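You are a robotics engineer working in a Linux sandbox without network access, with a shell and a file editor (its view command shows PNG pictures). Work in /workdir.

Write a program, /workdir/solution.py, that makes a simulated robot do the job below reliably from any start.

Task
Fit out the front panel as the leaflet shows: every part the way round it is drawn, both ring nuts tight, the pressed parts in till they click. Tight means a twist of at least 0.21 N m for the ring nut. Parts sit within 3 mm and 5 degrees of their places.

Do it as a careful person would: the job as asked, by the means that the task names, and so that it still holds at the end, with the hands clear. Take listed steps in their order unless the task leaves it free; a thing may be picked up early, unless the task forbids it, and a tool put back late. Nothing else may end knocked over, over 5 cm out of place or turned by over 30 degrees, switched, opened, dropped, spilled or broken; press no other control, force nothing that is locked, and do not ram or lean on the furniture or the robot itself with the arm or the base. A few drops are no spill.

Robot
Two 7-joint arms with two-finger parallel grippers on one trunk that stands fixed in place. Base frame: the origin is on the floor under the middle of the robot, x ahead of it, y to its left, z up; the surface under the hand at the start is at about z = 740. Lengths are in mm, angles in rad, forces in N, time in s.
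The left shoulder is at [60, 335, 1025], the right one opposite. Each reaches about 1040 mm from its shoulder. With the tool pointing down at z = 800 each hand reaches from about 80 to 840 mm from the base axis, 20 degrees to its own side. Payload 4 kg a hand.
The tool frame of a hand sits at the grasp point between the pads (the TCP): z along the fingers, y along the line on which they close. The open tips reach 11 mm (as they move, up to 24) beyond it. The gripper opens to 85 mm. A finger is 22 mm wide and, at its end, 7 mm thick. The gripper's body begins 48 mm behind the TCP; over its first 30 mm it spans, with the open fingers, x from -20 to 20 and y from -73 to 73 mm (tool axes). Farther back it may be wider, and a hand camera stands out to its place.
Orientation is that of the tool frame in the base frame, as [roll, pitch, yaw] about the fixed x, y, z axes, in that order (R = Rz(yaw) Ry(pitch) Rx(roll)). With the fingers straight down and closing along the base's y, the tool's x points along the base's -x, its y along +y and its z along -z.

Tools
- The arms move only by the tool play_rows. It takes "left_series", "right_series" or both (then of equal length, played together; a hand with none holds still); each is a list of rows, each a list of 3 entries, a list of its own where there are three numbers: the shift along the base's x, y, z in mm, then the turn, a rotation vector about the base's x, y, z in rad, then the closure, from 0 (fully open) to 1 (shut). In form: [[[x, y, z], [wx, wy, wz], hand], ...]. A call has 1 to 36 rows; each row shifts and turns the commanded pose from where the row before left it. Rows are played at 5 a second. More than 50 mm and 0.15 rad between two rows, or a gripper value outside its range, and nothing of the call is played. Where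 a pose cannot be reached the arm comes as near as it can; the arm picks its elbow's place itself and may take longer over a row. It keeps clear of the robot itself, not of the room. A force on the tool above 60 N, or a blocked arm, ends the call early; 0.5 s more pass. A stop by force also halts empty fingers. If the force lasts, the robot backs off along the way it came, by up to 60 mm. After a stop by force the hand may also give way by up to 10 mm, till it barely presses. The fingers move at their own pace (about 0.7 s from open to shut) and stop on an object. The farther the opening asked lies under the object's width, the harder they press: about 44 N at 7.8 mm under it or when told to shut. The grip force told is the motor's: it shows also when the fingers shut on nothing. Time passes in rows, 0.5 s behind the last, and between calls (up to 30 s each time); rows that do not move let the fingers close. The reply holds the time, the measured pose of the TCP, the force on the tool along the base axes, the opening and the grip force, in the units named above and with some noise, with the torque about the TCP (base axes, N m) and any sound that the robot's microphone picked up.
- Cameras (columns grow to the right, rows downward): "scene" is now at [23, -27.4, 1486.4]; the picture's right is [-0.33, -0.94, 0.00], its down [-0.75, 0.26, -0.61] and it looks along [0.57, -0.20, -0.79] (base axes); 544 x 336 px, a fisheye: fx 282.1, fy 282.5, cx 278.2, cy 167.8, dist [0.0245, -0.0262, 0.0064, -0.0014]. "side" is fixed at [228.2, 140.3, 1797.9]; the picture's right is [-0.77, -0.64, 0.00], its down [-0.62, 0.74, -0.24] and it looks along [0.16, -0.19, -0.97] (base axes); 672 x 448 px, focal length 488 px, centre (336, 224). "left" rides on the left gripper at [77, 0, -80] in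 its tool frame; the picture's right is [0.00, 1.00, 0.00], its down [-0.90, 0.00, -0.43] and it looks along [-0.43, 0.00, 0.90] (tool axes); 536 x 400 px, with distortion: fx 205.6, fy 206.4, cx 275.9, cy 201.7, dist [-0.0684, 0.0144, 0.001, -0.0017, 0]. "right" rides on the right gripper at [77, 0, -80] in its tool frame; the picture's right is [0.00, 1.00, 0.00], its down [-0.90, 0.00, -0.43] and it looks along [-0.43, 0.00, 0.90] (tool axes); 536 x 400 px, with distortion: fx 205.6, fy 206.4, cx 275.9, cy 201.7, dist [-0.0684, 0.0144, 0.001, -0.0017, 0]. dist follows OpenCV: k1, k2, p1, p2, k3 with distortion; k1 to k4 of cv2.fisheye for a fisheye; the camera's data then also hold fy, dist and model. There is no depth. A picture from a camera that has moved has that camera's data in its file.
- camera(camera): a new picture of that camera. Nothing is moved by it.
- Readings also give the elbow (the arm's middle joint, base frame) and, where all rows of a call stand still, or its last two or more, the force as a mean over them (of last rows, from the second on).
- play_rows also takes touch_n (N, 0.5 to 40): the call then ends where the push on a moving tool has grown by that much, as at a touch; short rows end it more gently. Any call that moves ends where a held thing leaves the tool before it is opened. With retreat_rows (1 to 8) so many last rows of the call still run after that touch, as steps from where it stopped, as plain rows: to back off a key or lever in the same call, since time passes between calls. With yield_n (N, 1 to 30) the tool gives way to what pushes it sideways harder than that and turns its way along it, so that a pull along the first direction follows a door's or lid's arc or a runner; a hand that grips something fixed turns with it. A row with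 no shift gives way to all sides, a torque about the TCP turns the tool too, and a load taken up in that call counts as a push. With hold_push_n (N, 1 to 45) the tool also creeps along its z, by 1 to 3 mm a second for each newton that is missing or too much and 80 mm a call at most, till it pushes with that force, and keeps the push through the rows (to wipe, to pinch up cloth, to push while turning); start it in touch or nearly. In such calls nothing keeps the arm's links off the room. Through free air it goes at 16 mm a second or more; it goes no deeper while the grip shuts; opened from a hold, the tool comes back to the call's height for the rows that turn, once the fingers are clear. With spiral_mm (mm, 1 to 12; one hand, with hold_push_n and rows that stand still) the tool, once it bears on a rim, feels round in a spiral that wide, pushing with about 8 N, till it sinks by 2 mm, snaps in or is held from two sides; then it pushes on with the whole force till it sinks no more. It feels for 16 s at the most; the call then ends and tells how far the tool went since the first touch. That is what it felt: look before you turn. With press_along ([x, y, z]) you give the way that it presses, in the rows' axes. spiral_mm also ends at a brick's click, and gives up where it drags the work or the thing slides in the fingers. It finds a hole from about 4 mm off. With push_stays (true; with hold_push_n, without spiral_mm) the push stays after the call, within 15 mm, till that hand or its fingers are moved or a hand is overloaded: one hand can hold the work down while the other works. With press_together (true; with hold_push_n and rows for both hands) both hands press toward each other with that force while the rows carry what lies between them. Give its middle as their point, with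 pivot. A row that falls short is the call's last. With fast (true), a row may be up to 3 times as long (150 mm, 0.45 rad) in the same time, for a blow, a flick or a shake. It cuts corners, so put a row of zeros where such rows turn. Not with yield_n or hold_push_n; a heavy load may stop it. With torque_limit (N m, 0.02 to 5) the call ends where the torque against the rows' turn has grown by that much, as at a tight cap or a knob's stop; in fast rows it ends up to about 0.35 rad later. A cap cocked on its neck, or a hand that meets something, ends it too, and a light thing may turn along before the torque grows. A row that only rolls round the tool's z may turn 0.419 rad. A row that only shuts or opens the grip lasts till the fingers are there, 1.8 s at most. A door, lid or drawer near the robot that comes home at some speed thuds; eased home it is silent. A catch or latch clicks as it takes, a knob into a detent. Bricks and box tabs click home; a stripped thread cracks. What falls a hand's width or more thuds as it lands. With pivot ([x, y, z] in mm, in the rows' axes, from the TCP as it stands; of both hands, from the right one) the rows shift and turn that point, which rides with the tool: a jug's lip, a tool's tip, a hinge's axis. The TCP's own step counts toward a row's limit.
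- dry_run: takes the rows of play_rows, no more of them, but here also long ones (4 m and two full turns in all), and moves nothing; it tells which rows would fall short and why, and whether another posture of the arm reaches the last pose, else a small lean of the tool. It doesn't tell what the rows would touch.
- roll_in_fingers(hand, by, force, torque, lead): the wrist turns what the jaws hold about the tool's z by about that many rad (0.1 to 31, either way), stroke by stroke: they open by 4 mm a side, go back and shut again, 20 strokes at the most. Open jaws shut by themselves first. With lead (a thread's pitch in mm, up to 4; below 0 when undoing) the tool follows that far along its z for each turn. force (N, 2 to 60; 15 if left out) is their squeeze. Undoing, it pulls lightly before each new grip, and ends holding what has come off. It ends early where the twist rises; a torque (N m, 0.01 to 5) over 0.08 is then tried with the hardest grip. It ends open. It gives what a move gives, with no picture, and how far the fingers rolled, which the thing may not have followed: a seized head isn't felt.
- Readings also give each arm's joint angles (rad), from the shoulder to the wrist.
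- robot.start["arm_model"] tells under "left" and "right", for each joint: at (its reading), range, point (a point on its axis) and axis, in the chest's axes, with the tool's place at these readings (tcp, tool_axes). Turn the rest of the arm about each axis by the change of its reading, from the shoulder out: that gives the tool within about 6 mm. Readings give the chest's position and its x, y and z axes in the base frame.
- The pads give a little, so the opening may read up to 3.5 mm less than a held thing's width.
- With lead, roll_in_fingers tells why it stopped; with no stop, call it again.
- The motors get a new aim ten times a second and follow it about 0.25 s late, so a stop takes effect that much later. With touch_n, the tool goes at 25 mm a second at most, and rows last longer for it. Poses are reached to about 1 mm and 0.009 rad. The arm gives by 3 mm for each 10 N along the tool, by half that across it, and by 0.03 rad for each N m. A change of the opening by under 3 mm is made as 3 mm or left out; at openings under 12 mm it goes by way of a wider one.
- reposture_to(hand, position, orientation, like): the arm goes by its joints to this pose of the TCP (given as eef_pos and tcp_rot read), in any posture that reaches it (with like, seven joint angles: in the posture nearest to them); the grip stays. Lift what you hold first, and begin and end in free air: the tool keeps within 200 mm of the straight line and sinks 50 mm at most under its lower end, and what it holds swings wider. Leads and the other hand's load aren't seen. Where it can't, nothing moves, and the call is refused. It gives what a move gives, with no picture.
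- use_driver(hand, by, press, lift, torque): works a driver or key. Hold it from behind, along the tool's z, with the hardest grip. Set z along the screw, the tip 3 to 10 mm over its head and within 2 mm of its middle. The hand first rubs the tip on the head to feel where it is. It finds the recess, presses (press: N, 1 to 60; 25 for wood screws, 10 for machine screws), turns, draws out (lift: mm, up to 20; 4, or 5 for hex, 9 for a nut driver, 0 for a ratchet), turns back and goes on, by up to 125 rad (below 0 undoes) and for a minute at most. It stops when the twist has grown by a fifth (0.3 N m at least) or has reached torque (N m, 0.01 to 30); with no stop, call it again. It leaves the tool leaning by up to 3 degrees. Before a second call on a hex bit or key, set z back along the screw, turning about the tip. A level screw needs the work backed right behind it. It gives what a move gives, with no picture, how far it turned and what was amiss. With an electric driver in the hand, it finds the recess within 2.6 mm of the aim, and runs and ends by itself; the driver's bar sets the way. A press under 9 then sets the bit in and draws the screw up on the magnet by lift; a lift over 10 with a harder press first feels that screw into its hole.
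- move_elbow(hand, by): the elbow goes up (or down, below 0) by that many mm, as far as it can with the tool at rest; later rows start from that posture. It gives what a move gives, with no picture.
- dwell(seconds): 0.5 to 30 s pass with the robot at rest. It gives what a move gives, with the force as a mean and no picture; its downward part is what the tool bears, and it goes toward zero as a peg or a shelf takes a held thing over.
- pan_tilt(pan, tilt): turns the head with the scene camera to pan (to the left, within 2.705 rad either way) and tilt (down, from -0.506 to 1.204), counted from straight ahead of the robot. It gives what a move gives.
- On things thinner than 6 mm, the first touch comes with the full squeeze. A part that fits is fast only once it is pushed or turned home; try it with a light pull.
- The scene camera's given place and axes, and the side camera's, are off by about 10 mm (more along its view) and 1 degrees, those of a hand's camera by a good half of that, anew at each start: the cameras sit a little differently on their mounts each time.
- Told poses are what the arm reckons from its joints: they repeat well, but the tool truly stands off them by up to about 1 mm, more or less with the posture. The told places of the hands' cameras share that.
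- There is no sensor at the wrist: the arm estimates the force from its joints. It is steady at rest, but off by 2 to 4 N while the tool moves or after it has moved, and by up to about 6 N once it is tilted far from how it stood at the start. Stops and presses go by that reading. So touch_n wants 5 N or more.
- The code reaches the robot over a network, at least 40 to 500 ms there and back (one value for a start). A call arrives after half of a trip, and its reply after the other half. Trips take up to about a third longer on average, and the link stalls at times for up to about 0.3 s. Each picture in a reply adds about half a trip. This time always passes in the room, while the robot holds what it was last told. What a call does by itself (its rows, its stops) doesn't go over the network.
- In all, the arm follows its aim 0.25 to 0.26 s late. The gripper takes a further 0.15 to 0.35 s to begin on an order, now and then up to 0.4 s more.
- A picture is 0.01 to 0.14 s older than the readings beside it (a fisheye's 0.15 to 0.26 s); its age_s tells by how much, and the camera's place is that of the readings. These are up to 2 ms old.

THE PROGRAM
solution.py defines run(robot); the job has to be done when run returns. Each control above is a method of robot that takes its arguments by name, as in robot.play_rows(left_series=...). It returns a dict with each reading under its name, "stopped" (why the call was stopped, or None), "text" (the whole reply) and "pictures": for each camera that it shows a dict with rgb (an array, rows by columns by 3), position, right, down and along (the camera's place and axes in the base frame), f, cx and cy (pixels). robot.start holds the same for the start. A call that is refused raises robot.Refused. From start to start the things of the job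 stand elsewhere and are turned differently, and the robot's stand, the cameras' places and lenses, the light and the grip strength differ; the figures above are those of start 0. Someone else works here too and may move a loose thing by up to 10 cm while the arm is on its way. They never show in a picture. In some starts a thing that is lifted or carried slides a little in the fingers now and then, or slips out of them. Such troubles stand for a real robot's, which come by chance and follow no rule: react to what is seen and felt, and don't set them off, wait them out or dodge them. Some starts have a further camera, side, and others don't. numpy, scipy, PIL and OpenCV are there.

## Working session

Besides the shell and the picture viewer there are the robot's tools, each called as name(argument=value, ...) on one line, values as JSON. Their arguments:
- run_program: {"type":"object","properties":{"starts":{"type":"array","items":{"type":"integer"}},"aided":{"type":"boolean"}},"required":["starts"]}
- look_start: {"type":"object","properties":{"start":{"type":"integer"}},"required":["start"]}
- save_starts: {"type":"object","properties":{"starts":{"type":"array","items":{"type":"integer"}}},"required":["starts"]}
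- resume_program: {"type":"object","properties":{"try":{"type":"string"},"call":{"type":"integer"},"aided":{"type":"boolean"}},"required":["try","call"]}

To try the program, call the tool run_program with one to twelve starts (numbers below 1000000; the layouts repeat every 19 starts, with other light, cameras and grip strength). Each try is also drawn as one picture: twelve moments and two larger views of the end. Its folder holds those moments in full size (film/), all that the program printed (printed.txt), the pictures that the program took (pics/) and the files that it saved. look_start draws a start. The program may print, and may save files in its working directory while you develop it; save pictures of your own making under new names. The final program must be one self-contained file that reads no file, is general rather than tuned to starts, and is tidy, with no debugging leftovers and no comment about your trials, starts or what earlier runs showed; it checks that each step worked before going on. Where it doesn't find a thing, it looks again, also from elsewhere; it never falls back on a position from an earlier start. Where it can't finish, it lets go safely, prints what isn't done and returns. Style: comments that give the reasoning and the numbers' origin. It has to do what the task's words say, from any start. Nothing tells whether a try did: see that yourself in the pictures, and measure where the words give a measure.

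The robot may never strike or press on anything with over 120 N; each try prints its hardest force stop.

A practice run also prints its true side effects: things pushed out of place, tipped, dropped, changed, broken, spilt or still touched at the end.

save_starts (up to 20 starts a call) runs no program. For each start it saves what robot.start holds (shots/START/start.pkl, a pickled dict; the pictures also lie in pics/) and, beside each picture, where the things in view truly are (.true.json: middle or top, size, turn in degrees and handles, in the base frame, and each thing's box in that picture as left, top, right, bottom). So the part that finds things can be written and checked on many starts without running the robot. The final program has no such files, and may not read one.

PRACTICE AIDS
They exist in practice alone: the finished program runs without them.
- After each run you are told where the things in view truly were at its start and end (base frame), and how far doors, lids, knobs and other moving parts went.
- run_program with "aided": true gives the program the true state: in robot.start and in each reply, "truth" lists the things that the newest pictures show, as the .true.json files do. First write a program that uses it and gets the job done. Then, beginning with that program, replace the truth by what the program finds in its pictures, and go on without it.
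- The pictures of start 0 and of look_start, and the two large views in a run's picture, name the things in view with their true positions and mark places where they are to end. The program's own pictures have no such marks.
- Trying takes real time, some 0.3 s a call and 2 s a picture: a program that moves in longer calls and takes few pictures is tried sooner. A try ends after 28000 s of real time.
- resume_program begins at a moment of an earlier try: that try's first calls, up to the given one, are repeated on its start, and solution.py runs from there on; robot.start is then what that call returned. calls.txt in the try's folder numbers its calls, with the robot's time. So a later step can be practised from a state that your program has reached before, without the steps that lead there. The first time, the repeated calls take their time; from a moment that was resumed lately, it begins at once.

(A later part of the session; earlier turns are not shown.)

```bash
cd /workdir && find runs -name '*.pkl' | xargs ls -la; cat dev/calls.py dev/camlib.py | head -80; cat runs/014_start0/trace.txt | cut -c1-170 | tail -75
```

```text
-rw-r--r-- 1 agent agent   648935 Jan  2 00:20 runs/003_start0/leaf_0_-150.pkl
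-rw-r--r-- 1 agent agent   648787 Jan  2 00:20 runs/003_start0/leaf_0_-50.pkl
-rw-r--r-- 1 agent agent   648787 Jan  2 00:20 runs/003_start0/leaf_0_150.pkl
-rw-r--r-- 1 agent agent   648787 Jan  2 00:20 runs/003_start0/leaf_0_50.pkl
-rw-r--r-- 1 agent agent   648935 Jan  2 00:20 runs/003_start0/leaf_1_-150.pkl
-rw-r--r-- 1 agent agent   648935 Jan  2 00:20 runs/003_start0/leaf_1_-50.pkl
-rw-r--r-- 1 agent agent   648935 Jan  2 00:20 runs/003_start0/leaf_1_150.pkl
-rw-r--r-- 1 agent agent   648935 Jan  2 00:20 runs/003_start0/leaf_1_50.pkl
-rw-r--r-- 1 agent agent   648935 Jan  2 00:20 runs/003_start0/leaf_2_-150.pkl
-rw-r--r-- 1 agent agent   648935 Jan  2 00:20 runs/003_start0/leaf_2_-50.pkl
-rw-r--r-- 1 agent agent   648935 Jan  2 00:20 runs/003_start0/leaf_2_150.pkl
-rw-r--r-- 1 agent agent   648935 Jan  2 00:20 runs/003_start0/leaf_2_50.pkl
-rw-r--r-- 1 agent agent   648939 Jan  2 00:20 runs/003_start0/plate_0.pkl
-rw-r--r-- 1 agent agent   648944 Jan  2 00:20 runs/003_start0/plate_1.pkl
-rw-r--r-- 1 agent agent   648939 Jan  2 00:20 runs/003_start0/plate_2.pkl
-rw-r--r-- 1 agent agent   648939 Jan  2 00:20 runs/003_start0/plate_3.pkl
-rw-r--r-- 1 agent agent   648939 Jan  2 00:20 runs/003_start0/plate_4.pkl
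-rw-r--r-- 1 agent agent   650209 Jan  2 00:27 runs/004_start0/cal_00.pkl
-rw-r--r-- 1 agent agent   650209 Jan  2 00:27 runs/004_start0/cal_01.pkl
-rw-r--r-- 1 agent agent   650209 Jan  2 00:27 runs/004_start0/cal_02.pkl
-rw-r--r-- 1 agent agent   650209 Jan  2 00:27 runs/004_start0/cal_03.pkl
-rw-r--r-- 1 agent agent   650209 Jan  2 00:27 runs/004_start0/cal_04.pkl
-rw-r--r-- 1 agent agent   650209 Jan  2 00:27 runs/004_start0/cal_05.pkl
-rw-r--r-- 1 agent agent   650209 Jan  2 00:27 runs/004_start0/cal_06.pkl
-rw-r--r-- 1 agent agent   650209 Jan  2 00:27 runs/004_start0/cal_07.pkl
-rw-r--r-- 1 agent agent   650209 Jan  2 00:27 runs/004_start0/cal_08.pkl
-rw-r--r-- 1 agent agent   650358 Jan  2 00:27 runs/004_start0/cal_09.pkl
-rw-r--r-- 1 agent agent   650359 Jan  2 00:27 runs/004_start0/cal_10.pkl
-rw-r--r-- 1 agent agent   650358 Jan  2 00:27 runs/004_start0/cal_11.pkl
-rw-r--r-- 1 agent agent   650358 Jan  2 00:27 runs/004_start0/cal_12.pkl
-rw-r--r-- 1 agent agent   650358 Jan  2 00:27 runs/004_start0/cal_13.pkl
-rw-r--r-- 1 agent agent   650358 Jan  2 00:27 runs/004_start0/cal_14.pkl
-rw-r--r-- 1 agent agent   650358 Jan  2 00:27 runs/004_start0/cal_15.pkl
-rw-r--r-- 1 agent agent   650358 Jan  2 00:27 runs/004_start0/cal_16.pkl
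-rw-r--r-- 1 agent agent   650358 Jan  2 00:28 runs/004_start0/cal_17.pkl
-rw-r--r-- 1 agent agent   650358 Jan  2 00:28 runs/004_start0/cal_18.pkl
-rw-r--r-- 1 agent agent   650358 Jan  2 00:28 runs/004_start0/cal_19.pkl
-rw-r--r-- 1 agent agent   650358 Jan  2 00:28 runs/004_start0/cal_20.pkl
-rw-r--r-- 1 agent agent   650358 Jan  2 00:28 runs/004_start0/cal_21.pkl
-rw-r--r-- 1 agent agent   649220 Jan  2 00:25 runs/004_start0/grip_0.15.pkl
-rw-r--r-- 1 agent agent   649385 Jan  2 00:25 runs/004_start0/grip_0.3.pkl
-rw-r--r-- 1 agent agent   649550 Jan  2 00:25 runs/004_start0/grip_0.45.pkl
-rw-r--r-- 1 agent agent   649715 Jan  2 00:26 runs/004_start0/grip_0.6.pkl
-rw-r--r-- 1 agent agent   649715 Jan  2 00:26 runs/004_start0/grip_0.75.pkl
-rw-r--r-- 1 agent agent   649879 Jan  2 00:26 runs/004_start0/grip_0.85.pkl
-rw-r--r-- 1 agent agent   649055 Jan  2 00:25 runs/004_start0/grip_0.pkl
-rw-r--r-- 1 agent agent   650044 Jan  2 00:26 runs/004_start0/grip_1.pkl
-rw-r--r-- 1 agent agent   650786 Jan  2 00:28 runs/004_start0/other.pkl
-rw-r--r-- 1 agent agent   649673 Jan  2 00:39 runs/005_start0/black_0.pkl
-rw-r--r-- 1 agent agent   649673 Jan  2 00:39 runs/005_start0/black_1.pkl
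-rw-r--r-- 1 agent agent   649673 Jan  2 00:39 runs/005_start0/black_2.pkl
-rw-r--r-- 1 agent agent   649193 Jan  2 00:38 runs/005_start0/blue_0.pkl
-rw-r--r-- 1 agent agent   649193 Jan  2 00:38 runs/005_start0/blue_1.pkl
-rw-r--r-- 1 agent agent   649415 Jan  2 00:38 runs/005_start0/blue_2.pkl
-rw-r--r-- 1 agent agent   648890 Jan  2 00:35 runs/005_start0/cap_0.pkl
-rw-r--r-- 1 agent agent   648890 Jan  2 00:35 runs/005_start0/cap_1.pkl
-rw-r--r-- 1 agent agent   648890 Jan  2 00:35 runs/005_start0/cap_2.pkl
-rw-r--r-- 1 agent agent   649034 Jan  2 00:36 runs/005_start0/cap_3.pkl
-rw-r--r-- 1 agent agent   649415 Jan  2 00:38 runs/005_start0/dknob_0.pkl
-rw-r--r-- 1 agent agent   649623 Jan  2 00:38 runs/005_start0/dknob_1.pkl
-rw-r--r-- 1 agent agent   649678 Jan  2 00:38 runs/005_start0/dknob_2.pkl
-rw-r--r-- 1 agent agent   649034 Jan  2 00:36 runs/005_start0/glamp_0.pkl
-rw-r--r-- 1 agent agent   649034 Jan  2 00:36 runs/005_start0/glamp_1.pkl
-rw-r--r-- 1 agent agent   649034 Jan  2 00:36 runs/005_start0/glamp_2.pkl
-rw-r--r-- 1 agent agent   649034 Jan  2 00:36 runs/005_start0/glamp_3.pkl
-rw-r--r-- 1 agent agent   649035 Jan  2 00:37 runs/005_start0/hand_0.pkl
-rw-r--r-- 1 agent agent   649035 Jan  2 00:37 runs/005_start0/hand_1.pkl
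-rw-r--r-- 1 agent agent   649035 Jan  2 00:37 runs/005_start0/hand_2.pkl
-rw-r--r-- 1 agent agent   649034 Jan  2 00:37 runs/005_start0/knob_0.pkl
-rw-r--r-- 1 agent agent   649034 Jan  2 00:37 runs/005_start0/knob_1.pkl
-rw-r--r-- 1 agent agent   649034 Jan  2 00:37 runs/005_start0/knob_2.pkl
-rw-r--r-- 1 agent agent   649034 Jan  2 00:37 runs/005_start0/knob_3.pkl
-rw-r--r-- 1 agent agent 37961267 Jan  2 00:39 runs/005_start0/log.pkl
-rw-r--r-- 1 agent agent   649039 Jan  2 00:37 runs/005_start0/louvre_0.pkl
-rw-r--r-- 1 agent agent   649039 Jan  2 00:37 runs/005_start0/louvre_1.pkl
-rw-r--r-- 1 agent agent   649039 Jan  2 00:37 runs/005_start0/louvre_2.pkl
-rw-r--r-- 1 agent agent   649039 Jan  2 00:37 runs/005_start0/louvre_3.pkl
-rw-r--r-- 1 agent agent   649034 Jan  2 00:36 runs/005_start0/meter_0.pkl
-rw-r--r-- 1 agent agent   649034 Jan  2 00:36 runs/005_start0/meter_1.pkl
-rw-r--r-- 1 agent agent   649034 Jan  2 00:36 runs/005_start0/meter_2.pkl
-rw-r--r-- 1 agent agent   649034 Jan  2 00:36 runs/005_start0/meter_3.pkl
-rw-r--r-- 1 agent agent   649673 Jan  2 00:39 runs/005_start0/nut_0.pkl
-rw-r--r-- 1 agent agent   649673 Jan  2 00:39 runs/005_start0/nut_1.pkl
-rw-r--r-- 1 agent agent   649673 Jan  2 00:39 runs/005_start0/nut_2.pkl
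-rw-r--r-- 1 agent agent   649035 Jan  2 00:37 runs/005_start0/rcal_00.pkl
-rw-r--r-- 1 agent agent   649035 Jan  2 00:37 runs/005_start0/rcal_01.pkl
-rw-r--r-- 1 agent agent   649035 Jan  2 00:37 runs/005_start0/rcal_02.pkl
-rw-r--r-- 1 agent agent   649035 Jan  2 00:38 runs/005_start0/rcal_03.pkl
-rw-r--r-- 1 agent agent   649185 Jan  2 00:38 runs/005_start0/rcal_04.pkl
-rw-r--r-- 1 agent agent   649188 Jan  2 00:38 runs/005_start0/rcal_05.pkl
-rw-r--r-- 1 agent agent   554818 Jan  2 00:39 runs/005_start0/scene_0.pkl
-rw-r--r-- 1 agent agent   554818 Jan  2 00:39 runs/005_start0/scene_1.pkl
-rw-r--r-- 1 agent agent   554818 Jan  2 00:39 runs/005_start0/scene_2.pkl
-rw-r--r-- 1 agent agent   649034 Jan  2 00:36 runs/005_start0/switch_0.pkl
-rw-r--r-- 1 agent agent   649034 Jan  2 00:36 runs/005_start0/switch_1.pkl
-rw-r--r-- 1 agent agent   649034 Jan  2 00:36 runs/005_start0/switch_2.pkl
-rw-r--r-- 1 agent agent   649034 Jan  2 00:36 runs/005_start0/switch_3.pkl
-rw-r--r-- 1 agent agent   649193 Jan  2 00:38 runs/005_start0/white_0.pkl
-rw-r--r-- 1 agent agent   649193 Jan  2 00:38 runs/005_start0/white_1.pkl
-rw-r--r-- 1 agent agent   649193 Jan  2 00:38 runs/005_start0/white_2.pkl
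-rw-r--r-- 1 agent agent   649193 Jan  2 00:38 runs/005_start0/ylamp_0.pkl
-rw-r--r-- 1 agent agent   649193 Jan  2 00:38 runs/005_start0/ylamp_1.pkl
-rw-r--r-- 1 agent agent   649193 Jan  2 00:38 runs/005_start0/ylamp_2.pkl
-rw-r--r-- 1 agent agent  3399577 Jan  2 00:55 runs/006_start0/log.pkl
-rw-r--r-- 1 agent agent  8796026 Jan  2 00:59 runs/007_start0/log.pkl
-rw-r--r-- 1 agent agent   647304 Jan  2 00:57 runs/007_start0/nut_on.pkl
-rw-r--r-- 1 agent agent   647001 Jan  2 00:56 runs/007_start0/ring_held.pkl
-rw-r--r-- 1 agent agent 12803420 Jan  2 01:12 runs/008_start0/log.pkl
-rw-r--r-- 1 agent agent   646999 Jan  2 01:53 runs/009_start0/dus_done.pkl
-rw-r--r-- 1 agent agent   647098 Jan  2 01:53 runs/009_start0/dus_free.pkl
-rw-r--r-- 1 agent agent   646999 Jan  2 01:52 runs/009_start0/dus_held.pkl
-rw-r--r-- 1 agent agent   646999 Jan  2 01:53 runs/009_start0/dus_in.pkl
-rw-r--r-- 1 agent agent   646999 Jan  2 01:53 runs/009_start0/dus_left.pkl
-rw-r--r-- 1 agent agent   646999 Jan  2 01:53 runs/009_start0/dus_over.pkl
-rw-r--r-- 1 agent agent   646999 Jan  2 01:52 runs/009_start0/dus_pre.pkl
-rw-r--r-- 1 agent agent   647004 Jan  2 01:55 runs/009_start0/gre_done.pkl
-rw-r--r-- 1 agent agent   647103 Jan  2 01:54 runs/009_start0/gre_free.pkl
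-rw-r--r-- 1 agent agent   646999 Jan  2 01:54 runs/009_start0/gre_held.pkl
-rw-r--r-- 1 agent agent   647004 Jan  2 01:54 runs/009_start0/gre_in.pkl
-rw-r--r-- 1 agent agent   646999 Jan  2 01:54 runs/009_start0/gre_left.pkl
-rw-r--r-- 1 agent agent   647004 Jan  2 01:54 runs/009_start0/gre_over.pkl
-rw-r--r-- 1 agent agent   646999 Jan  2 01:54 runs/009_start0/gre_pre.pkl
-rw-r--r-- 1 agent agent 10006933 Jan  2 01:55 runs/009_start0/log.pkl
-rw-r--r-- 1 agent agent   647044 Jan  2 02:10 runs/010_start0/eter_done.pkl
-rw-r--r-- 1 agent agent   647039 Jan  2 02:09 runs/010_start0/eter_held.pkl
-rw-r--r-- 1 agent agent   647044 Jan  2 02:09 runs/010_start0/eter_left.pkl
-rw-r--r-- 1 agent agent   647045 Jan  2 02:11 runs/010_start0/hite_done.pkl
-rw-r--r-- 1 agent agent   647024 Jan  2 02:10 runs/010_start0/hite_held.pkl
-rw-r--r-- 1 agent agent   647045 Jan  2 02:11 runs/010_start0/hite_left.pkl
-rw-r--r-- 1 agent agent   647039 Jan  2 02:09 runs/010_start0/itch_done.pkl
-rw-r--r-- 1 agent agent   647039 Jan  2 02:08 runs/010_start0/itch_held.pkl
-rw-r--r-- 1 agent agent   647039 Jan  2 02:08 runs/010_start0/itch_left.pkl
-rw-r--r-- 1 agent agent   647045 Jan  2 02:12 runs/010_start0/knob_done.pkl
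-rw-r--r-- 1 agent agent   647045 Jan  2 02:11 runs/010_start0/knob_held.pkl
-rw-r--r-- 1 agent agent   647045 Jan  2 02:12 runs/010_start0/knob_left.pkl
-rw-r--r-- 1 agent agent 18281373 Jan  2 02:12 runs/010_start0/log.pkl
-rw-r--r-- 1 agent agent   646999 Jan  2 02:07 runs/010_start0/sw_slant.pkl
-rw-r--r-- 1 agent agent   647039 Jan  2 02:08 runs/010_start0/sw_stood.pkl
-rw-r--r-- 1 agent agent   647105 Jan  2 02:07 runs/010_start0/uvre_done.pkl
-rw-r--r-- 1 agent agent   647152 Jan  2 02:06 runs/010_start0/uvre_held.pkl
-rw-r--r-- 1 agent agent   647149 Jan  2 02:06 runs/010_start0/uvre_left.pkl
-rw-r--r-- 1 agent agent 21996244 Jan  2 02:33 runs/011_start2/log.pkl
-rw-r--r-- 1 agent agent 21128055 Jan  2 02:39 runs/012_start0/log.pkl
-rw-r--r-- 1 agent agent 21698745 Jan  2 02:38 runs/012_start1/log.pkl
-rw-r--r-- 1 agent agent 22011581 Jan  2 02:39 runs/012_start12/log.pkl
-rw-r--r-- 1 agent agent 21744740 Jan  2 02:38 runs/012_start13/log.pkl
-rw-r--r-- 1 agent agent 22335707 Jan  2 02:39 runs/012_start15/log.pkl
-rw-r--r-- 1 agent agent 22167242 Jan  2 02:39 runs/012_start17/log.pkl
-rw-r--r-- 1 agent agent 23547059 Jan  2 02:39 runs/012_start18/log.pkl
-rw-r--r-- 1 agent agent 21476261 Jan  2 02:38 runs/012_start3/log.pkl
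-rw-r--r-- 1 agent agent 22331628 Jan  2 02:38 runs/012_start5/log.pkl
-rw-r--r-- 1 agent agent 21835359 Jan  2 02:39 runs/012_start6/log.pkl
-rw-r--r-- 1 agent agent 19832772 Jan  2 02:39 runs/012_start8/log.pkl
-rw-r--r-- 1 agent agent 22481990 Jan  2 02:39 runs/012_start9/log.pkl
-rw-r--r-- 1 agent agent 38765214 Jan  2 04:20 runs/013_start3/log.pkl
-rw-r--r-- 1 agent agent 36824021 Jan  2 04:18 runs/013_start8/log.pkl
import sys,pickle,numpy as np
np.set_printoptions(suppress=True,precision=1,linewidth=220)
def entries(path):
    f=open(path+'/log.pkl','rb')
    while True:
        try: yield pickle.load(f)
        except EOFError: return
if __name__=='__main__':
    path,a,b=sys.argv[1],int(sys.argv[2]),int(sys.argv[3]); n=0
    for name,k,rep in entries(path):
        if name in('note','start'): continue
        if name!='refused': n+=1
        if a<=n<=b:
            if name=="refused": print("refused",k["hand"],np.array(k["position"]),np.round(k["like"],2).tolist()); continue
            if name=='camera': print(n,'camera',k,rep.get('heard') or ''); continue
            side=k.get('hand') or ('left' if 'left_series' in k else 'right')
            s=''
            if name=='play_rows':
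                r=k[side+'_series']; s='%dx%s c%.2f %s'%(len(r),np.array(r[0][0]),r[0][2],{x:v for x,v in k.items() if 'series' not in x and x!='press_along'})
            print(n,name[:6],side[0],s,'->',np.array(rep[side+'_eef_pos']),'F',np.array(rep[side+'_ft_force']),'w',rep[side+'_grip_width'],rep.get('heard') or '',(rep['stopped'] or '')[:70], np.array(rep[side+"_joint angles"]).round(2).tolist() if len(sys.argv)>4 else "", rep["text"].split("\n")[0][:200] if name[:4]=="roll" else "")
import numpy as np, cv2, pickle, glob
from scipy.spatial.transform import Rotation as Rot
def axes(p):
    M=np.array([p['right'],p['down'],p['along']],float).T
    u,_,v=np.linalg.svd(M); return u@v
class Cam:
    def __init__(s,p,corr=np.zeros(6)):
        s.p=p; s.rgb=p['rgb']; s.R0=axes(p); s.t0=np.array(p['position'],float); s.set(corr)
        s.f=np.array([p['f'],p.get('fy',p['f'])]); s.c=np.array([p['cx'],p['cy']]); s.d=np.array(p.get('dist',np.zeros(5))); s.model=p.get('model','radial')
    def set(s,corr):
        s.R=s.R0@Rot.from_rotvec(corr[3:6]).as_matrix(); s.t=s.t0+s.R0@corr[:3]
    def proj(s,X):
        q=(np.asarray(X,float)-s.t)@s.R
        x=q[...,0]/q[...,2]; y=q[...,1]/q[...,2]; r2=x*x+y*y
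        if s.model=='fisheye':
            r=np.sqrt(r2)+1e-12; th=np.arctan(r); k=s.d; g=th*(1+k[0]*th**2+k[1]*th**4+k[2]*th**6+k[3]*th**8)/r
            u,v=x*g,y*g
        else:
            k1,k2,p1,p2,k3=s.d; g=1+r2*(k1+r2*(k2+r2*k3))
            u=x*g+2*p1*x*y+p2*(r2+2*x*x); v=y*g+p1*(r2+2*y*y)+2*p2*x*y
        return np.stack([u,v],-1)*s.f+s.c
    def ray(s,uv):
        K=np.array([[s.f[0],0,s.c[0]],[0,s.f[1],s.c[1]],[0,0,1]]); uv=np.asarray(uv,float).reshape(-1,1,2)
        n=cv2.fisheye.undistortPoints(uv,K,s.d) if s.model=='fisheye' else cv2.undistortPointsIter(uv,K,s.d,None,None,(3,50,1e-9))
        n=n.reshape(-1,2); return np.c_[n,np.ones(len(n))]@s.R.T
    def hit(s,uv,z):
        d=s.ray(uv); return s.t+d*((z-s.t[2])/d[:,2])[:,None]
    def ortho(s,c,hx,hy,z,ppm):
        xs=c[0]+hx-(np.arange(int(2*hx*ppm))+.5)/ppm; ys=c[1]+hy-(np.arange(int(2*hy*ppm))+.5)/ppm
        X=np.stack(np.broadcast_arrays(xs[:,None],ys[None,:],z),-1)
        uv=s.proj(X).astype('f4'); return cv2.remap(s.rgb,uv[...,0],uv[...,1],cv2.INTER_CUBIC)
def load(f): return pickle.load(open(f,'rb'))
def save(f,rgb): cv2.imwrite(f,np.ascontiguousarray(rgb[:,:,::-1]))
def readlog(run):
    f=open(run+'/log.pkl','rb'); out=[]
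    while True:
        try: out.append(pickle.load(f))
        except EOFError: return out
_readlog=readlog
def readlog(run):
    L=_readlog(run)
    for n,k,r in L:
        for p in (r.get('pictures') or {}).values():
            if p['rgb'].ndim<3: p['rgb']=cv2.imdecode(p['rgb'],1)
    return L
[1749  290 c737] see yellow lamp at [ 80.  -52.1  14.6] tilt 0 yaw -116.7 b 0.75 TRUE d[ 0.  -0.1  0.6] tilt 0 yaw -35.0
[1773  290 c746]   pressed 10:41.9 15:40.8*
[1773  297 c756] see white scale ring at [  84.9 -144.9   -0. ] tilt 0 yaw -0.0 b 0.72 TRUE d[-0.1  0.1 -0. ] tilt 0 yaw 0.0
[1773  298 c756]   fit r  o42 0/-11>0/-11 drop 0.0 cost 0.33 
[1821  299 c764]   picked: refit [-0.  -0.1  0. ] w 31.3/32.0
[1821  299 c768]   held d [-0.2  0.3 -0. ] turn [-0.  -0.   0.1] reg [-0.2 -0.1 -0.1] 88  TRUE d[-0.1  0.1 -0.7] tilt 0 yaw 0.0
[1821  299 c772]   let go at [0.1 0.5 1.1] F [-1.2  0.3 -0.4]
[1840  302 c781] see white scale ring at [40.3 42.3 29.6] tilt 0 yaw -0.2 b 0.40 TRUE d[0.4 0.3 0.6] tilt 0 yaw 0.0
[1872  302 c796]   pressed 10:37.2 15:37.1 20:37.0 25:36.9 30:35.8* 1:36.0
[1877  311 c804] see blue scale ring at [  69.7 -234.1    4. ] tilt 180 yaw -93.9 b 0.73 TRUE d[-0.3  0.9 -0. ] tilt 0 yaw 239.0
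[1877  313 c804]   lay r  o42 45/99>45/90 drop 0.5 cost 2.16 [  70. -234.]
[1912  313 c814]   picked: refit [ 0.4 -0.6  0. ] w 32.0/32.0
[1912  314 c819]   held d [-0.4 -0.3 -0.1] turn [ 0.1 -0.1  0.2] reg [0. 0. 0.] 88  TRUE d[0.  1.1 0.3] tilt 90 yaw 270.0
[1912  314 c820]   let go at [-0.3  0.4  0.3] F [ 0.4 -0.4  0.1]
[1938  321 c832] see blue scale ring at [  66.1 -230.1   14.4] tilt 90 yaw -179.6 b 0.58 TRUE d[ 0.1  0.9 -0.6] tilt 90 yaw -90.0
[1938  321 c832]   stand r  o42 55/90>35/76 drop 5.0 cost 1.79 [  70. -230.]
[1970  322 c843]   picked: refit [-0.2 -0.1 -0. ] w 29.6/32.0
[1970  322 c848]   held d [ 0.6 -0.1  0.1] turn [ 0.1  0.4 -1.6] reg [0. 0. 0.] 88  TRUE d[0.4 0.2 0.1] tilt 1 yaw 233.0
[1970  322 c849]   let go at [-0.  -0.1  4.7] F [-1.5  1.6  0.8]
[1994  330 c860] see blue scale ring at [  70.  -229.6    3.9] tilt 180 yaw -98.9 b 0.77 TRUE d[-0.   0.4 -0.1] tilt 0 yaw 232.0
[1994  332 c860]   lay r  o42 45/105>45/90 drop 0.6 cost 2.18 [  70. -234.]
[2026  333 c870]   picked: refit [ 0.4 -1.   0. ] w 31.6/32.0
[2026  333 c875]   held d [-0.3 -0.3 -0. ] turn [-0.   0.  -0.1] reg [0. 0. 0.] 88  TRUE d[ 0.1  1.3 -0.6] tilt 90 yaw -90.0
[2026  333 c876]   let go at [-0.1  0.  -0.6] F [-1.4 -1.   4.3]
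[2051  339 c887] see blue scale ring at [  73.2 -230.6   14.5] tilt 90 yaw 179.4 b 0.59 TRUE d[ 0.2  0.4 -0.5] tilt 90 yaw 269.0
[2051  340 c887]   stand r  o42 55/89>35/98 drop 5.0 cost 1.79 [  70. -230.]
[2081  340 c898]   picked: refit [-0.3  0.1 -0. ] w 29.6/32.0
[2081  340 c903]   held d [1.1 0.  0.2] turn [-0.7  0.1 -2.9] reg [0. 0. 0.] 88  TRUE d[-0.6  0.3  0.6] tilt 0 yaw 211.0
[2081  340 c904]   let go at [0.3 0.1 4.4] F [-1.2  1.5  0.5]
[2105  347 c915] see blue scale ring at [  70.3 -228.7    0. ] tilt 0 yaw -153.1 b 0.96 TRUE d[-0.7  1.3  0. ] tilt 0 yaw 207.0
[2105  348 c915]   fit r  o42 0/31>0/-176 drop 0.0 cost 0.42 
[2133  348 c923]   picked: refit [-0.1 -0.2  0. ] w 32.0/32.0
[2133  349 c926]   held d [-0.2  0.1 -0. ] turn [ 0.1 -0.2 -0.1] reg [-0.2 -0.5 -0. ] 74  TRUE d[-0.7  0.  -0.3] tilt 0 yaw -14.0
[2133  349 c930]   let go at [0.3 0.4 1.5] F [-2.8  1.1  2.4]
[2157  351 c939] see blue scale ring at [ 40.2 -41.6  29.5] tilt 0 yaw -14.4 b 0.50 TRUE d[0.2 0.4 0.5] tilt 0 yaw -14.0
[2157  352 c939]   fit r  o42 0/-10>0/4 drop 0.0 cost 0.01 
[2188  352 c947]   picked: refit [-0. -0.  0.] w 32.0/32.0
[2188  352 c949]   held d [-0.1  0.1 -0. ] turn [0.1 0.  0.4] reg [-0.4 -0.2 -0.2] 78  TRUE d[-0.8  0.8 -0.3] tilt 0 yaw -1.0
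[2188  352 c953]   let go at [0.2 0.4 1.6] F [-2.5  0.   5.2]
[2205  356 c962] see blue scale ring at [ 40.5 -41.6  29.8] tilt 0 yaw -0.1 b 0.43 TRUE d[0.5 0.4 0.8] tilt 0 yaw 0.0
[2242  356 c979]   pressed 10:37.2 15:37.1 20:37.0 25:37.0 30:36.9 35:36.8 40:36.0* 1:37.5
[2250  366 c987] see pointer knob at [-40.7 107.   -0.1] tilt 0 yaw 30.8 b 0.62 TRUE d[1.5 1.1 0.8] tilt 0 yaw 29.0
[2250  367 c987]   fit r  o30 15/44>15/13 drop 0.0 cost 0.24 
[2285  367 c997]   picked: refit [ 0.2  0.1 -0. ] w 19.7/20.4
[2285  368 c1001]   held d [-0.5  0.2 -0.1] turn [ 0.3 -0.6  1.7] reg [-1.  -0.2  0.3] 46  TRUE d[1.1 0.9 1.5] tilt 1 yaw -1.0
[2285  368 c1005]   let go at [ 0.1 -0.   2. ] F [-0.9  1.9  2.1]
[2305  371 c1015] see pointer knob at [40.5 41.9 37.6] tilt 0 yaw 0.1 b 0.51 TRUE d[ 0.8 -0.1  0.5] tilt 0 yaw 1.0
[2331  371 c1026]   pressed 10:54.3 15:54.2 20:54.1 25:52.9*
[2338  378 c1035] see pointer knob at [  54.6 -351.6   -6.2] tilt 180 yaw -65.5 b 0.57 TRUE d[0.6 0.4 0.8] tilt 180 yaw 47.0
[2338  381 c1035]   lay r  o30 55/-67>35/-60 drop 2.8 cost 1.66 [  54. -268.]
[2377  381 c1046]   picked: refit [ 0.   0.3 -0. ] w 18.7/20.4
REFUSED reposture_to it found no way there; nothing moved
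REFUSED reposture_to it found no way there; nothing moved
pointer knob: a move was refused: it found no way there; nothing moved; looking again
[2377  381 c1052]   let go at [  0.1 -83.1  -7.4] F [-1.7  1.8  0.5]
[2416  389 c1065] see pointer knob at [  54.6 -351.8   -6.2] tilt 180 yaw -97.0 b 0.53 TRUE d[ 0.6  0.2 -0.2] tilt 180 yaw 47.0
[2416  393 c1065]   lay r  o30 55/41>35/90 drop 1.8 cost 1.73 [  50. -251.]
[2454  393 c1077]   picked: refit [ 0.1 -0.2 -0. ] w 20.4/20.4
pointer knob: there is no clear way for the hand; looking again
[2454  393 c1078]   let go at [   5.1 -101.    43. ] F [-2.4  1.3 -1. ]
pointer knob: there is no clear way for the hand; looking again
pointer knob: there is no clear way for the hand; looking again
pointer knob: there is no clear way for the hand; looking again
pointer knob: there is no clear way for the hand; looking again
pointer knob: there is no clear way for the hand; looking again
pointer knob: there is no clear way for the hand; looking again
pointer knob: there is no clear way for the hand; looking again
pointer knob: there is no clear way for the hand; looking again
pointer knob: there is no clear way for the hand; looking again
pointer knob: there is no clear way for the hand; looking again
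pointer knob: there is no clear way for the hand; looking again
pointer knob: there is no clear way for the hand; looking again
Stopped: pointer knob: there is no clear way for the hand
The hand is clear of the work, but not parked: there is no clear way for the hand
Not done: pointer knob
```

```bash
cd /workdir && for s in 3 12; do echo == $s; grep -n "scale ring\|knob" runs/014_start$s/trace.txt | cut -c1-150; done; cat dev/t17.py; cat dev/t16.py; cat runs/014_start0/calls.txt | sed -n 795,808p
```

```text
== 3
106:[1747  401 c764] see white scale ring at [  85.1 -145.2    0. ] tilt 0 yaw -0.0 b 0.77 TRUE d[ 1.1 -0.2  0. ] tilt 0 yaw 0.0
111:[1793  405 c788] see white scale ring at [40.5 42.1 29.6] tilt 0 yaw 0.2 b 0.41 TRUE d[0.5 0.1 0.6] tilt 0 yaw 0.0
113:[1827  413 c810] see blue scale ring at [  78.1 -199.2    4. ] tilt 180 yaw -99.3 b 0.75 TRUE d[ 1.1 -0.2 -0. ] tilt 0 yaw -10.0
118:[1888  424 c838] see blue scale ring at [  85.3 -202.4   15.8] tilt 90 yaw -29.1 b 0.55 TRUE d[ 1.3 -0.4  0.8] tilt 90 yaw 61.0
123:[1947  433 c867] see blue scale ring at [  80.6 -200.6    3.9] tilt 180 yaw -76.1 b 0.76 TRUE d[ 1.6 -0.6 -0.1] tilt 0 yaw 0.0
128:[2010  443 c896] see blue scale ring at [  80.4 -201.4   15.9] tilt 90 yaw 150.4 b 0.52 TRUE d[ 0.4 -0.4  0.9] tilt 90 yaw 61.0
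133:[2068  452 c925] see blue scale ring at [  81.5 -200.     0. ] tilt 0 yaw 10.7 b 0.94 TRUE d[ 1.5 -0.   0. ] tilt 0 yaw 11.0
138:[2121  457 c949] see blue scale ring at [ 39.8 -42.3  29.3] tilt 0 yaw 0.1 b 0.49 TRUE d[-0.2  0.7  0.3] tilt 0 yaw 0.0
140:[2161  463 c973] see pointer knob at [-118.7 -369.9  -15.1] tilt 0 yaw 77.9 b 0.76 TRUE d[0.3 0.3 0.8] tilt 0 yaw 79.0
145:[2215  466 c998] see pointer knob at [40.1 41.7 37.1] tilt 0 yaw 0.8 b 0.61 TRUE d[-0.6  0.7 -0. ] tilt 0 yaw 0.0
147:[2244  474 c1017] see pointer knob at [-121.9 -179.1   -0.1] tilt 0 yaw -116.3 b 0.76 TRUE d[ 1.  -0.3  0.8] tilt 0 yaw 245.0
152:[2294  477 c1041] see pointer knob at [ 40.2 -42.2  37.1] tilt 0 yaw -0.5 b 0.50 TRUE d[0.5 0.8 0. ] tilt 0 yaw 0.0
== 12
118:[1626  328 c769] see white scale ring at [  88.3 -126.8   -0. ] tilt 0 yaw 167.1 b 0.59 TRUE d[ 1.3 -0.8 -0. ] tilt 0 yaw 167.0
123:[1678  332 c793] see white scale ring at [40.3 41.8 29.6] tilt 0 yaw 0.0 b 0.42 TRUE d[ 0.3 -0.2  0.6] tilt 0 yaw 0.0
125:[1716  339 c816] see blue scale ring at [ 106.  -228.2    4. ] tilt 180 yaw -104.6 b 0.74 TRUE d[ 1.  -1.2 -0. ] tilt 0 yaw -56.0
130:[1771  349 c845] see blue scale ring at [  82.4 -231.9   13.9] tilt 90 yaw 146.0 b 0.62 TRUE d[ 1.4 -0.9 -1.1] tilt 90 yaw 61.0
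135:[1822  358 c873] see blue scale ring at [  78.9 -229.3    4. ] tilt 180 yaw -103.9 b 0.76 TRUE d[ 0.9 -1.3 -0. ] tilt 0 yaw -37.0
140:[1880  367 c900] see blue scale ring at [  81.2 -230.8   14.2] tilt 90 yaw -27.9 b 0.57 TRUE d[ 1.2 -0.8 -0.8] tilt 90 yaw 60.0
145:[1932  376 c928] see blue scale ring at [  79.2 -229.4    0.1] tilt 0 yaw -40.6 b 0.93 TRUE d[ 1.2 -1.4  0.1] tilt 0 yaw -41.0
150:[1975  380 c952] see blue scale ring at [ 40.1 -42.4  29.6] tilt 0 yaw 0.6 b 0.46 TRUE d[ 1.1 -0.4  0.6] tilt 0 yaw 1.0
152:[2008  387 c975] see pointer knob at [-114.7 -297.4   -0.1] tilt 0 yaw -86.6 b 0.70 TRUE d[ 1.3 -1.6  0.8] tilt 0 yaw -85.0
157:[2051  390 c1000] see pointer knob at [40.2 41.6 37.5] tilt 0 yaw -0.4 b 0.45 TRUE d[ 0.5 -0.4  0.4] tilt 0 yaw 1.0
159:[2074  399 c1022] see pointer knob at [ 120.3 -348.2   -6.1] tilt 180 yaw -76.5 b 0.47 TRUE d[ 1.3 -0.2  0.9] tilt 180 yaw 46.0
164:[2164  413 c1049] see pointer knob at [  81.1 -261.1   10.2] tilt 90 yaw 27.1 b 0.49 TRUE d[ 1.1 -1.1  0.2] tilt 87 yaw 124.0
169:[2214  422 c1076] see pointer knob at [  78.6 -259.5   -0.1] tilt 0 yaw -171.0 b 0.70 TRUE d[ 0.3 -1.5  0.8] tilt 0 yaw 190.0
174:[2261  426 c1100] see pointer knob at [ 40.  -41.8  37.1] tilt 0 yaw 1.5 b 0.45 TRUE d[ 0.3 -0.7 -0. ] tilt 0 yaw 3.0
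exec(open('dev/load.py').read())
CAL=load('dev/cal.pkl'); acc={}
for s in (0,3,5,6,9,15,17):
    for t,views,g in closeups(s,CAL):
        k=KIND[t['name']]
        if t['tilt']>2 or k not in (METER,KNOB,WHITE_SCALE,LOUVRE): continue
        p=Part(k,frames_from_truth(t)[0]); p.frame=p.settled() if not(s==3 and k is METER) else p.settled(); st=Study(p,views,FIXED,True); f=st.fit(p.frame,np.array([1,1,.01,.001,.001,.03]))
        half,step=((20,30),.15) if k is METER else ((20,20),.15) if k is not LOUVRE else ((40,64),.3)
        for v in views:
            pts=apply(f,grid(Z*k.shape.high[2],half,step)); q=Patch(v,pts,[]); w=q.inside*(q.behind.depth.reshape(q.inside.shape)==FAR)
            a=acc.setdefault(k,[0,1e-9,0]); a[0]=a[0]+q.seen*w[...,None]; a[1]=a[1]+w
            a[2]=Drawing(Z*3000,unit(grid(Z*k.shape.high[2],half,step)-Z*3000),[(k.shape,pose())]).colours()
ims=[np.vstack([a[0]/a[1][...,None],a[2]]) for a in acc.values()]
save('v/a.png',np.clip(np.hstack(ims),0,255).astype('u1'))
im=acc[METER][0]/acc[METER][1][...,None]; n,m=im.shape[:2]
print('along x'); print([(round((i-n//2)*.15,1),*im[i,m//2-60:m//2+60].mean(0)[:2].astype(int).tolist()) for i in range(20,n-20,4)])
for x in(-11,-6,1): print('along y',x,[(round((j-m//2)*.15,1),int(im[n//2+int(x/.15)-4:n//2+int(x/.15)+4,j,0].mean())) for j in list(range(28,112,4))+list(range(m-110,m-26,4))])
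exec(open('dev/load.py').read())
CAL=load('dev/cal.pkl'); tiles=[]
for s,name in eval(sys.argv[1]):
    for t,views,g in closeups(s,CAL):
        if name not in t['name']: continue
        k=KIND[t['name']]; F=frames_from_truth(t); p=Part(k,F[0]); st=Study(p,views,FIXED,False); p.frame=max(F,key=lambda f:st.evidence(f)[0]); m0=None
        st=Study(p,views,FIXED,True); m0=st.misfit(p.frame); p.frame=st.fit(p.frame,LEANING,rounds=15); print(s,describe(p,[t])[1],m0,st.misfit(p.frame))
        tiles.append(np.hstack([np.vstack([cv2.resize(im,(130,130),interpolation=cv2.INTER_AREA) for im in(q.seen*1.4,q.behind.including(p.kind.shape,p.frame).colours(*q.paints)*1.4)]) for q in st.patches]))
tiles+=[tiles[0]*0]*(-len(tiles)%3)
save('v/a.png',np.clip(np.vstack([np.hstack(tiles[i:i+3]) for i in range(0,len(tiles),3)]),0,255).astype('u1'))
795 1869.5 s play_rows
796 1871.7 s play_rows
797 1874.1 s reposture_to
798 1875.3 s play_rows
799 1877.0 s play_rows
800 1877.3 s camera
801 1879.0 s play_rows
802 1879.2 s camera
803 1880.9 s play_rows
804 1881.2 s camera
805 1893.4 s play_rows
806 1897.5 s reposture_to
807 1898.7 s play_rows
808 1900.8 s play_rows
```

```bash
cd /workdir && cat runs/014_start18/trace.txt | cut -c1-170; cat dev/t19.py
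```

```text
[  73    3 c28] cal left [398.4 -60.  754.7] yaw 0.04 [ 0.5 -6.1  5.7] [  2.7   4.3 -14.7]
[ 129    5 c52] cal right [398.2 -60.1 754.6] yaw -0.02 [-4.8  1.9 12.6] [-10.4   1.3   2.8]
[ 129  104 c88] survey 15 missing [] extra []
[ 129  113 c95] see black insulating ring at [ -74.8 -144.8    0.4] tilt 0 yaw -73.4 b 0.66 TRUE d[0.2 0.2 0.9] tilt 0 yaw 0.0
[ 129  114 c95]   fit l  o40 0/-175>0/-177 drop 0.0 cost 0.15 
[ 252  114 c103]   picked: refit [-0.4 -0.2 -0. ] w 30.0/30.0
[ 252  115 c106]   held d [-0.1 -0.  -0. ] turn [ 0.  -0.8 -0. ] reg [ 0.7 -0.1 -0.2] 124  TRUE d[0.4 0.1 0.7] tilt 1 yaw -1.0
[ 252  115 c110]   let go at [ 0.1 -0.   0.7] F [-0.9  1.5  7.4]
[ 269  118 c119] see black insulating ring at [-72.2  40.3  28. ] tilt 0 yaw -75.7 b 0.77 TRUE d[-0.2  0.3  0.5] tilt 0 yaw -2.0
[ 269  125 c126] see red insulating ring at [ -75.2 -214.8    0. ] tilt 0 yaw -89.0 b 0.70 TRUE d[-0.2  0.2  0.5] tilt 0 yaw 0.0
[ 269  126 c126]   fit l  o40 0/7>0/6 drop 0.0 cost 0.20 
[ 309  127 c134]   picked: refit [ 0.2 -0.2 -0. ] w 29.5/30.0
[ 309  127 c137]   held d [0.  0.1 0. ] turn [-0.1 -0.6  0.6] reg [0.3 0.1 0.1] 197  TRUE d[0.7 0.  1.1] tilt 0 yaw -1.0
[ 309  127 c141]   let go at [ 0.4 -0.4  0.6] F [-0.5  0.7  4.2]
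[ 327  129 c150] see red insulating ring at [-71.7 -40.5  28. ] tilt 0 yaw -84.7 b 0.69 TRUE d[ 0.3 -0.5  0.5] tilt 0 yaw 0.0
[ 327  137 c160] see ring nut at [ -57.  -283.7    0. ] tilt 0 yaw -104.3 b 0.84 TRUE d[-0.   0.3  0. ] tilt 0 yaw -55.0
[ 327  138 c160]   fit r  o38 0/-10>0/-10 drop 0.0 cost 0.29 
[ 376  138 c168]   picked: refit [-0.3 -0.3  0. ] w 28.0/28.0
[ 376  139 c173]   held d [-0.8  0.1 -0.2] turn [-0.1 -0.6 -0.1] reg [0.1 0.3 0. ] 184  TRUE d[-0.9 -0.3 -1.8] tilt 0 yaw -46.0
[ 376  139 c177]   let go at [ 0.4 -0.3  2.8] F [-0.3  1.4  2.5]
[ 395  141 c186] see ring nut at [-72.   39.9  41.2] tilt 0 yaw -75.2 b 0.59 TRUE d[-0.  -0.1  0.2] tilt 0 yaw -40.0
[ 511  141 c196]   tight True
[ 516  144 c203] see ring nut at [-72.1  40.   36.3] tilt 0 yaw -68.5 b 0.74 TRUE d[-0.1 -0.  -0.7] tilt 0 yaw -45.0
[ 516  152 c209] see ring nut at [   4.7 -284.9    0. ] tilt 0 yaw -89.7 b 0.81 TRUE d[-0.3  0.1  0. ] tilt 0 yaw 0.0
[ 516  153 c209]   fit r  o38 0/-13>0/-13 drop 0.0 cost 0.12 
[ 551  153 c217]   picked: refit [-0.3  0.   0. ] w 27.2/28.0
[ 551  154 c220]   held d [ 0.1 -0.   0. ] turn [ 0.  -0.6  0.3] reg [0.2 0.2 0.1] 167  TRUE d[0.1 0.1 0.5] tilt 0 yaw 0.0
[ 578  154 c225]   spiral [-0.7  0.8 -7.6] None
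[ 578  154 c225]   let go at [-0.9 -0.2  3.5] F [-3.2  3.4 11.3]
[ 586  157 c234] see ring nut at [-72.1 -40.   41.3] tilt 0 yaw -86.8 b 0.57 TRUE d[-0.1  0.9  0.3] tilt 0 yaw 10.0
[ 702  157 c244]   tight True
[ 705  160 c251] see ring nut at [-72.  -40.1  36.4] tilt 0 yaw -94.2 b 0.61 TRUE d[-0.  -0.1 -0.6] tilt 0 yaw 7.0
[ 705  167 c258] see dust cap at [-134.4  262.7    7.9] tilt 90 yaw -24.0 b 0.65 TRUE d[-0.4 -0.3 -0.1] tilt 90 yaw 128.0
[ 705  168 c258]   shift r  o26 0/66>0/90 drop 0.0 cost 0.04 [-140.  280.]
[ 743  168 c266]   picked: refit [ 0.3  0.1 -0. ] w 16.0/16.0
[ 743  168 c270]   held d [-1.5  0.2 -0.3] turn [-0.1  1.1 -0.4] reg [0. 0. 0.] 195  TRUE d[-0.3 -1.1 -2.6] tilt 90 yaw 90.0
[ 743  168 c271]   let go at [-0.  -0.2 -3. ] F [0.4 0.7 2.5]
[ 758  174 c282] see dust cap at [-136.1  271.     7.9] tilt 90 yaw -0.6 b 0.61 TRUE d[-0.1 -0.  -0.1] tilt 90 yaw 90.0
[ 758  174 c282]   fit r  o26 55/90>35/56 drop 4.0 cost 2.54 
[ 787  174 c293]   picked: refit [ 0.1  0.  -0. ] w 15.5/16.0
[ 787  175 c299]   held d [-0.3  0.3 -0.1] turn [-0.   0.4 -1.4] reg [0.4 0.7 0.1] 110  TRUE d[-0.1  0.1  0.1] tilt 0 yaw 101.0
[ 787  175 c303]   let go at [ 0.1 -0.2  4. ] F [ 2.3 -0.6  0.4]
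[ 817  178 c314] see dust cap at [-71.9  39.8  38.4] tilt 0 yaw 42.5 b 0.87 TRUE d[ 0.1 -0.2 -1.1] tilt 0 yaw 100.0
[ 841  178 c326]   pressed 10:60.2 15:59.9 20:59.8 25:59.7 30:58.7*
[ 846  186 c334] see dust cap at [ -9.  208.7   8. ] tilt 90 yaw -24.5 b 0.45 TRUE d[ 0.  -0.3 -0. ] tilt 90 yaw 3.0
[ 846  188 c334]   shift r  o26 0/64>0/90 drop 0.0 cost 0.35 [ 60. 120.]
[ 870  188 c342]   picked: refit [-0.2 -0.2  0. ] w 16.0/16.0
[ 870  188 c346]   held d [0.6 0.1 0.1] turn [0.  0.2 0.6] reg [0. 0. 0.] 272  TRUE d[-0.4  0.3  0. ] tilt 90 yaw 22.0
[ 870  188 c347]   let go at [-0.1  0.3  0.4] F [-0.8  1.1  6.3]
[ 890  196 c358] see dust cap at [ 62.1 130.3   7.9] tilt 90 yaw -179.0 b 0.65 TRUE d[ 0.1  0.3 -0.1] tilt 90 yaw 90.0
[ 890  196 c358]   fit l  o26 55/-89>35/-118 drop 4.0 cost 3.01 
[ 936  197 c372]   picked: refit [-0.4 -0.  -0. ] w 15.3/16.0
dust cap: the part left the fingers; looking again
[ 936  197 c376]   let go at [-70.7  75.4  35. ] F [0.4 2.2 1.1]
[ 953  209 c389] see dust cap at [-116.6   25.5    8. ] tilt 90 yaw 30.7 b 0.40 TRUE d[ 0.4 -0.5  0. ] tilt 90 yaw -60.0
[ 953  211 c389]   shift l  o30 0/-170>0/-175 drop 0.0 cost 0.01 [ 60. 130.]
[ 988  212 c398]   picked: refit [-0.   0.1 -0. ] w 20.0/20.4
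[ 988  212 c402]   held d [0.5 0.  0.1] turn [ 0.1 -1.1 -1.8] reg [0. 0. 0.] 272  TRUE d[-0.2 -0.3  0.8] tilt 0 yaw -18.0
[ 988  212 c403]   let go at [ 0.1 -0.3  0.9] F [-1.   1.   1.7]
[1004  223 c414] see dust cap at [-116.5   25.5    7.9] tilt 90 yaw 28.1 b 0.48 TRUE d[ 0.5 -0.5 -0.1] tilt 90 yaw -60.0
[1004  225 c414]   shift l  o23 0/19>0/30 drop 0.0 cost 0.03 [-142. -147.]
[1043  225 c424]   picked: refit [-0.4  0.3  0. ] w 12.7/13.0
[1043  225 c428]   held d [-0.3  0.1 -0.1] turn [-0.3  0.2 -0.1] reg [0. 0. 0.] 272  TRUE d[-0.6  0.1  0.4] tilt 90 yaw -85.0
[1043  225 c429]   let go at [-0.  0.  0.] F [ 1.  -0.2  2.3]
[1060  245 c442] see dust cap at [-116.7   25.3    8. ] tilt 90 yaw -144.6 b 0.47 TRUE d[ 0.3 -0.7 -0. ] tilt 90 yaw -60.0
dust cap: no grip reaches it; looking again
[1060  256 c451] see dust cap at [-116.7   25.4    8. ] tilt 90 yaw -149.7 b 0.39 TRUE d[ 0.3 -0.6 -0. ] tilt 90 yaw -60.0
dust cap: no grip reaches it; looking again
[1060  272 c460] see dust cap at [-116.8   25.3    7.9] tilt 90 yaw 26.5 b 0.41 TRUE d[ 0.2 -0.7 -0.1] tilt 90 yaw -60.0
dust cap: no grip reaches it; looking again
[1060  285 c469] see dust cap at [-116.7   25.3    8. ] tilt 90 yaw 27.8 b 0.39 TRUE d[ 0.3 -0.7  0. ] tilt 90 yaw -60.0
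dust cap: no grip reaches it; looking again
[1060  297 c478] see dust cap at [-116.6   25.2    8. ] tilt 90 yaw -135.6 b 0.43 TRUE d[ 0.4 -0.8  0. ] tilt 90 yaw -60.0
dust cap: no grip reaches it; looking again
[1060  311 c487] see dust cap at [-116.7   25.2    8. ] tilt 90 yaw -148.9 b 0.45 TRUE d[ 0.3 -0.8  0. ] tilt 90 yaw -60.0
dust cap: no grip reaches it; looking again
[1060  325 c496] see dust cap at [-116.8   25.2    8. ] tilt 90 yaw -147.3 b 0.36 TRUE d[ 0.2 -0.8  0. ] tilt 90 yaw -60.0
dust cap: no grip reaches it; looking again
[1060  336 c505] see dust cap at [-116.9   25.2    8. ] tilt 90 yaw 29.6 b 0.36 TRUE d[ 0.1 -0.8 -0. ] tilt 90 yaw -60.0
dust cap: no grip reaches it; looking again
[1060  348 c514] see dust cap at [-116.6   25.3    8. ] tilt 90 yaw 27.1 b 0.42 TRUE d[ 0.4 -0.7 -0. ] tilt 90 yaw -60.0
dust cap: no grip reaches it; looking again
[1060  361 c523] see dust cap at [-116.8   25.2    7.9] tilt 90 yaw 29.1 b 0.38 TRUE d[ 0.2 -0.8 -0.1] tilt 90 yaw -60.0
dust cap: no grip reaches it; looking again
Stopped: dust cap: no grip reaches it
Not done: dust cap, vent louvre, rocker switch, current meter, green lamp, yellow lamp, white scale ring, blue scale ring, pointer knob, pointer knob
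# offline planner + travel test with a teleporting arm
exec(open('dev/t18.py').read().split("if __name__")[0])
STAT=[]
class Ghost(Arm):
    def line(s,target,share=1.0,**k):
        o,c=s.postures(target); s.told=s.bench@target
        if len(o): s.joints=o[abs(o-s.joints).sum(1).argmin()]
    def swing(s,target,joints):
        p=np.array([t[:3,3] for t in s.tools(np.linspace(s.joints,joints,9))]); 
        s.trace.append(np.linalg.norm(p-np.linspace(p[0],p[-1],9),axis=1).max()); s.top=max(s.top,target[2,3])
        s.told=s.bench@target; s.joints=joints
def go(job,arm,goal,work=None,load=np.zeros((0,3)),what=''):
    arm.trace=[0]; arm.top=0; j0=arm.joints; t0=time.time()
    for a in job.arms: a.trace=[0]; a.top=0
    try: job.travel(arm,goal,work,load)
    except Trouble as e: print('   TROUBLE',what,e,j0); arm.line(goal); return
    if max(arm.trace)>60 or (arm.top>200 and goal[2,3]<150 and j0 is not None and 0): print('   wide',what,np.round(arm.trace),round(arm.top),j0,arm.joints)
    STAT.append(time.time()-t0)
for s in map(int,sys.argv[1:]):
    st=readlog(RUNS[s])[0][2]; job=Job(Fake(st)); job.arms=arms=[Ghost(Fake(st),h) for h in('left','right')]
    for a in arms: a.bench=a.calibrated=CAL[s,a.side][0]; a.trace=[]; a.top=0
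    for a in arms: job.park(a)
    job.loose=loose=[Part(KIND[n],f) for n,f in pickle.load(open(f'dev/found{s}.pkl','rb'))]; fitted=job.fitted
    for p in loose:
        f=p.settled()
        if angle_between(f[2,:3],p.frame[2,:3])<.1: p.frame=f
        if 'scale' in p.kind.name and p.tilt>2: p.frame=p.kind.resting(Z,0,p.middle*(1,1,0))
    for kind,seat in STEPS:
        c=[p for p in loose if p.kind is kind]
        if not c: print(s,'no',kind.name); continue
        p=c[0]; loose.remove(p); rel=job.relief(); out=[]; t0=time.time(); at=p.middle.round(); tl=p.tilt/DEG
        for i in range(5):
            spot=np.r_[p.middle[:2],max(floor_at(p.middle),0)]
            (cost,tools),arm=min(((job.viewpoint(a,spot,60,[(65,35),(65,-35),(5,0)]),a) for a in arms),key=lambda c:c[0][0])
            if cost==np.inf: print('   no view',kind.name,spot)
            else:
              for t in tools: go(job,arm,t,what='view')
            m=Planner(sorted(arms,key=lambda a:a is not job.busy),rel,np.array(seat,float),[]).plan(p)
            if not m: out.append('NONE'); break
            tool=p.frame@m.grasp; go(job,m.arm,raised(tool,40),tool,what='pick'); m.arm.line(tool); m.arm.line(raised(tool,30))
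            go(job,m.arm,raised(m.goal,kind.entry+11)@m.grasp,m.goal@m.grasp,apply(inverse(m.grasp),kind.shape.points),what='carry'); m.arm.line(raised(m.goal@m.grasp,35))
            out.append(m.purpose+' '+m.arm.side[0]+' %.1f'%m.cost); p=Part(kind,m.goal)
            if m.purpose=='fit': break
        if len(out)>2 or not m or m.cost>3.5 or time.time()-t0>25: print(s,kind.name,at,round(tl),'%.1fs'%(time.time()-t0),' | '.join(out),flush=True)
        fitted.append(Part(kind,pose(seat)))
print(np.mean(STAT),np.max(STAT))
```

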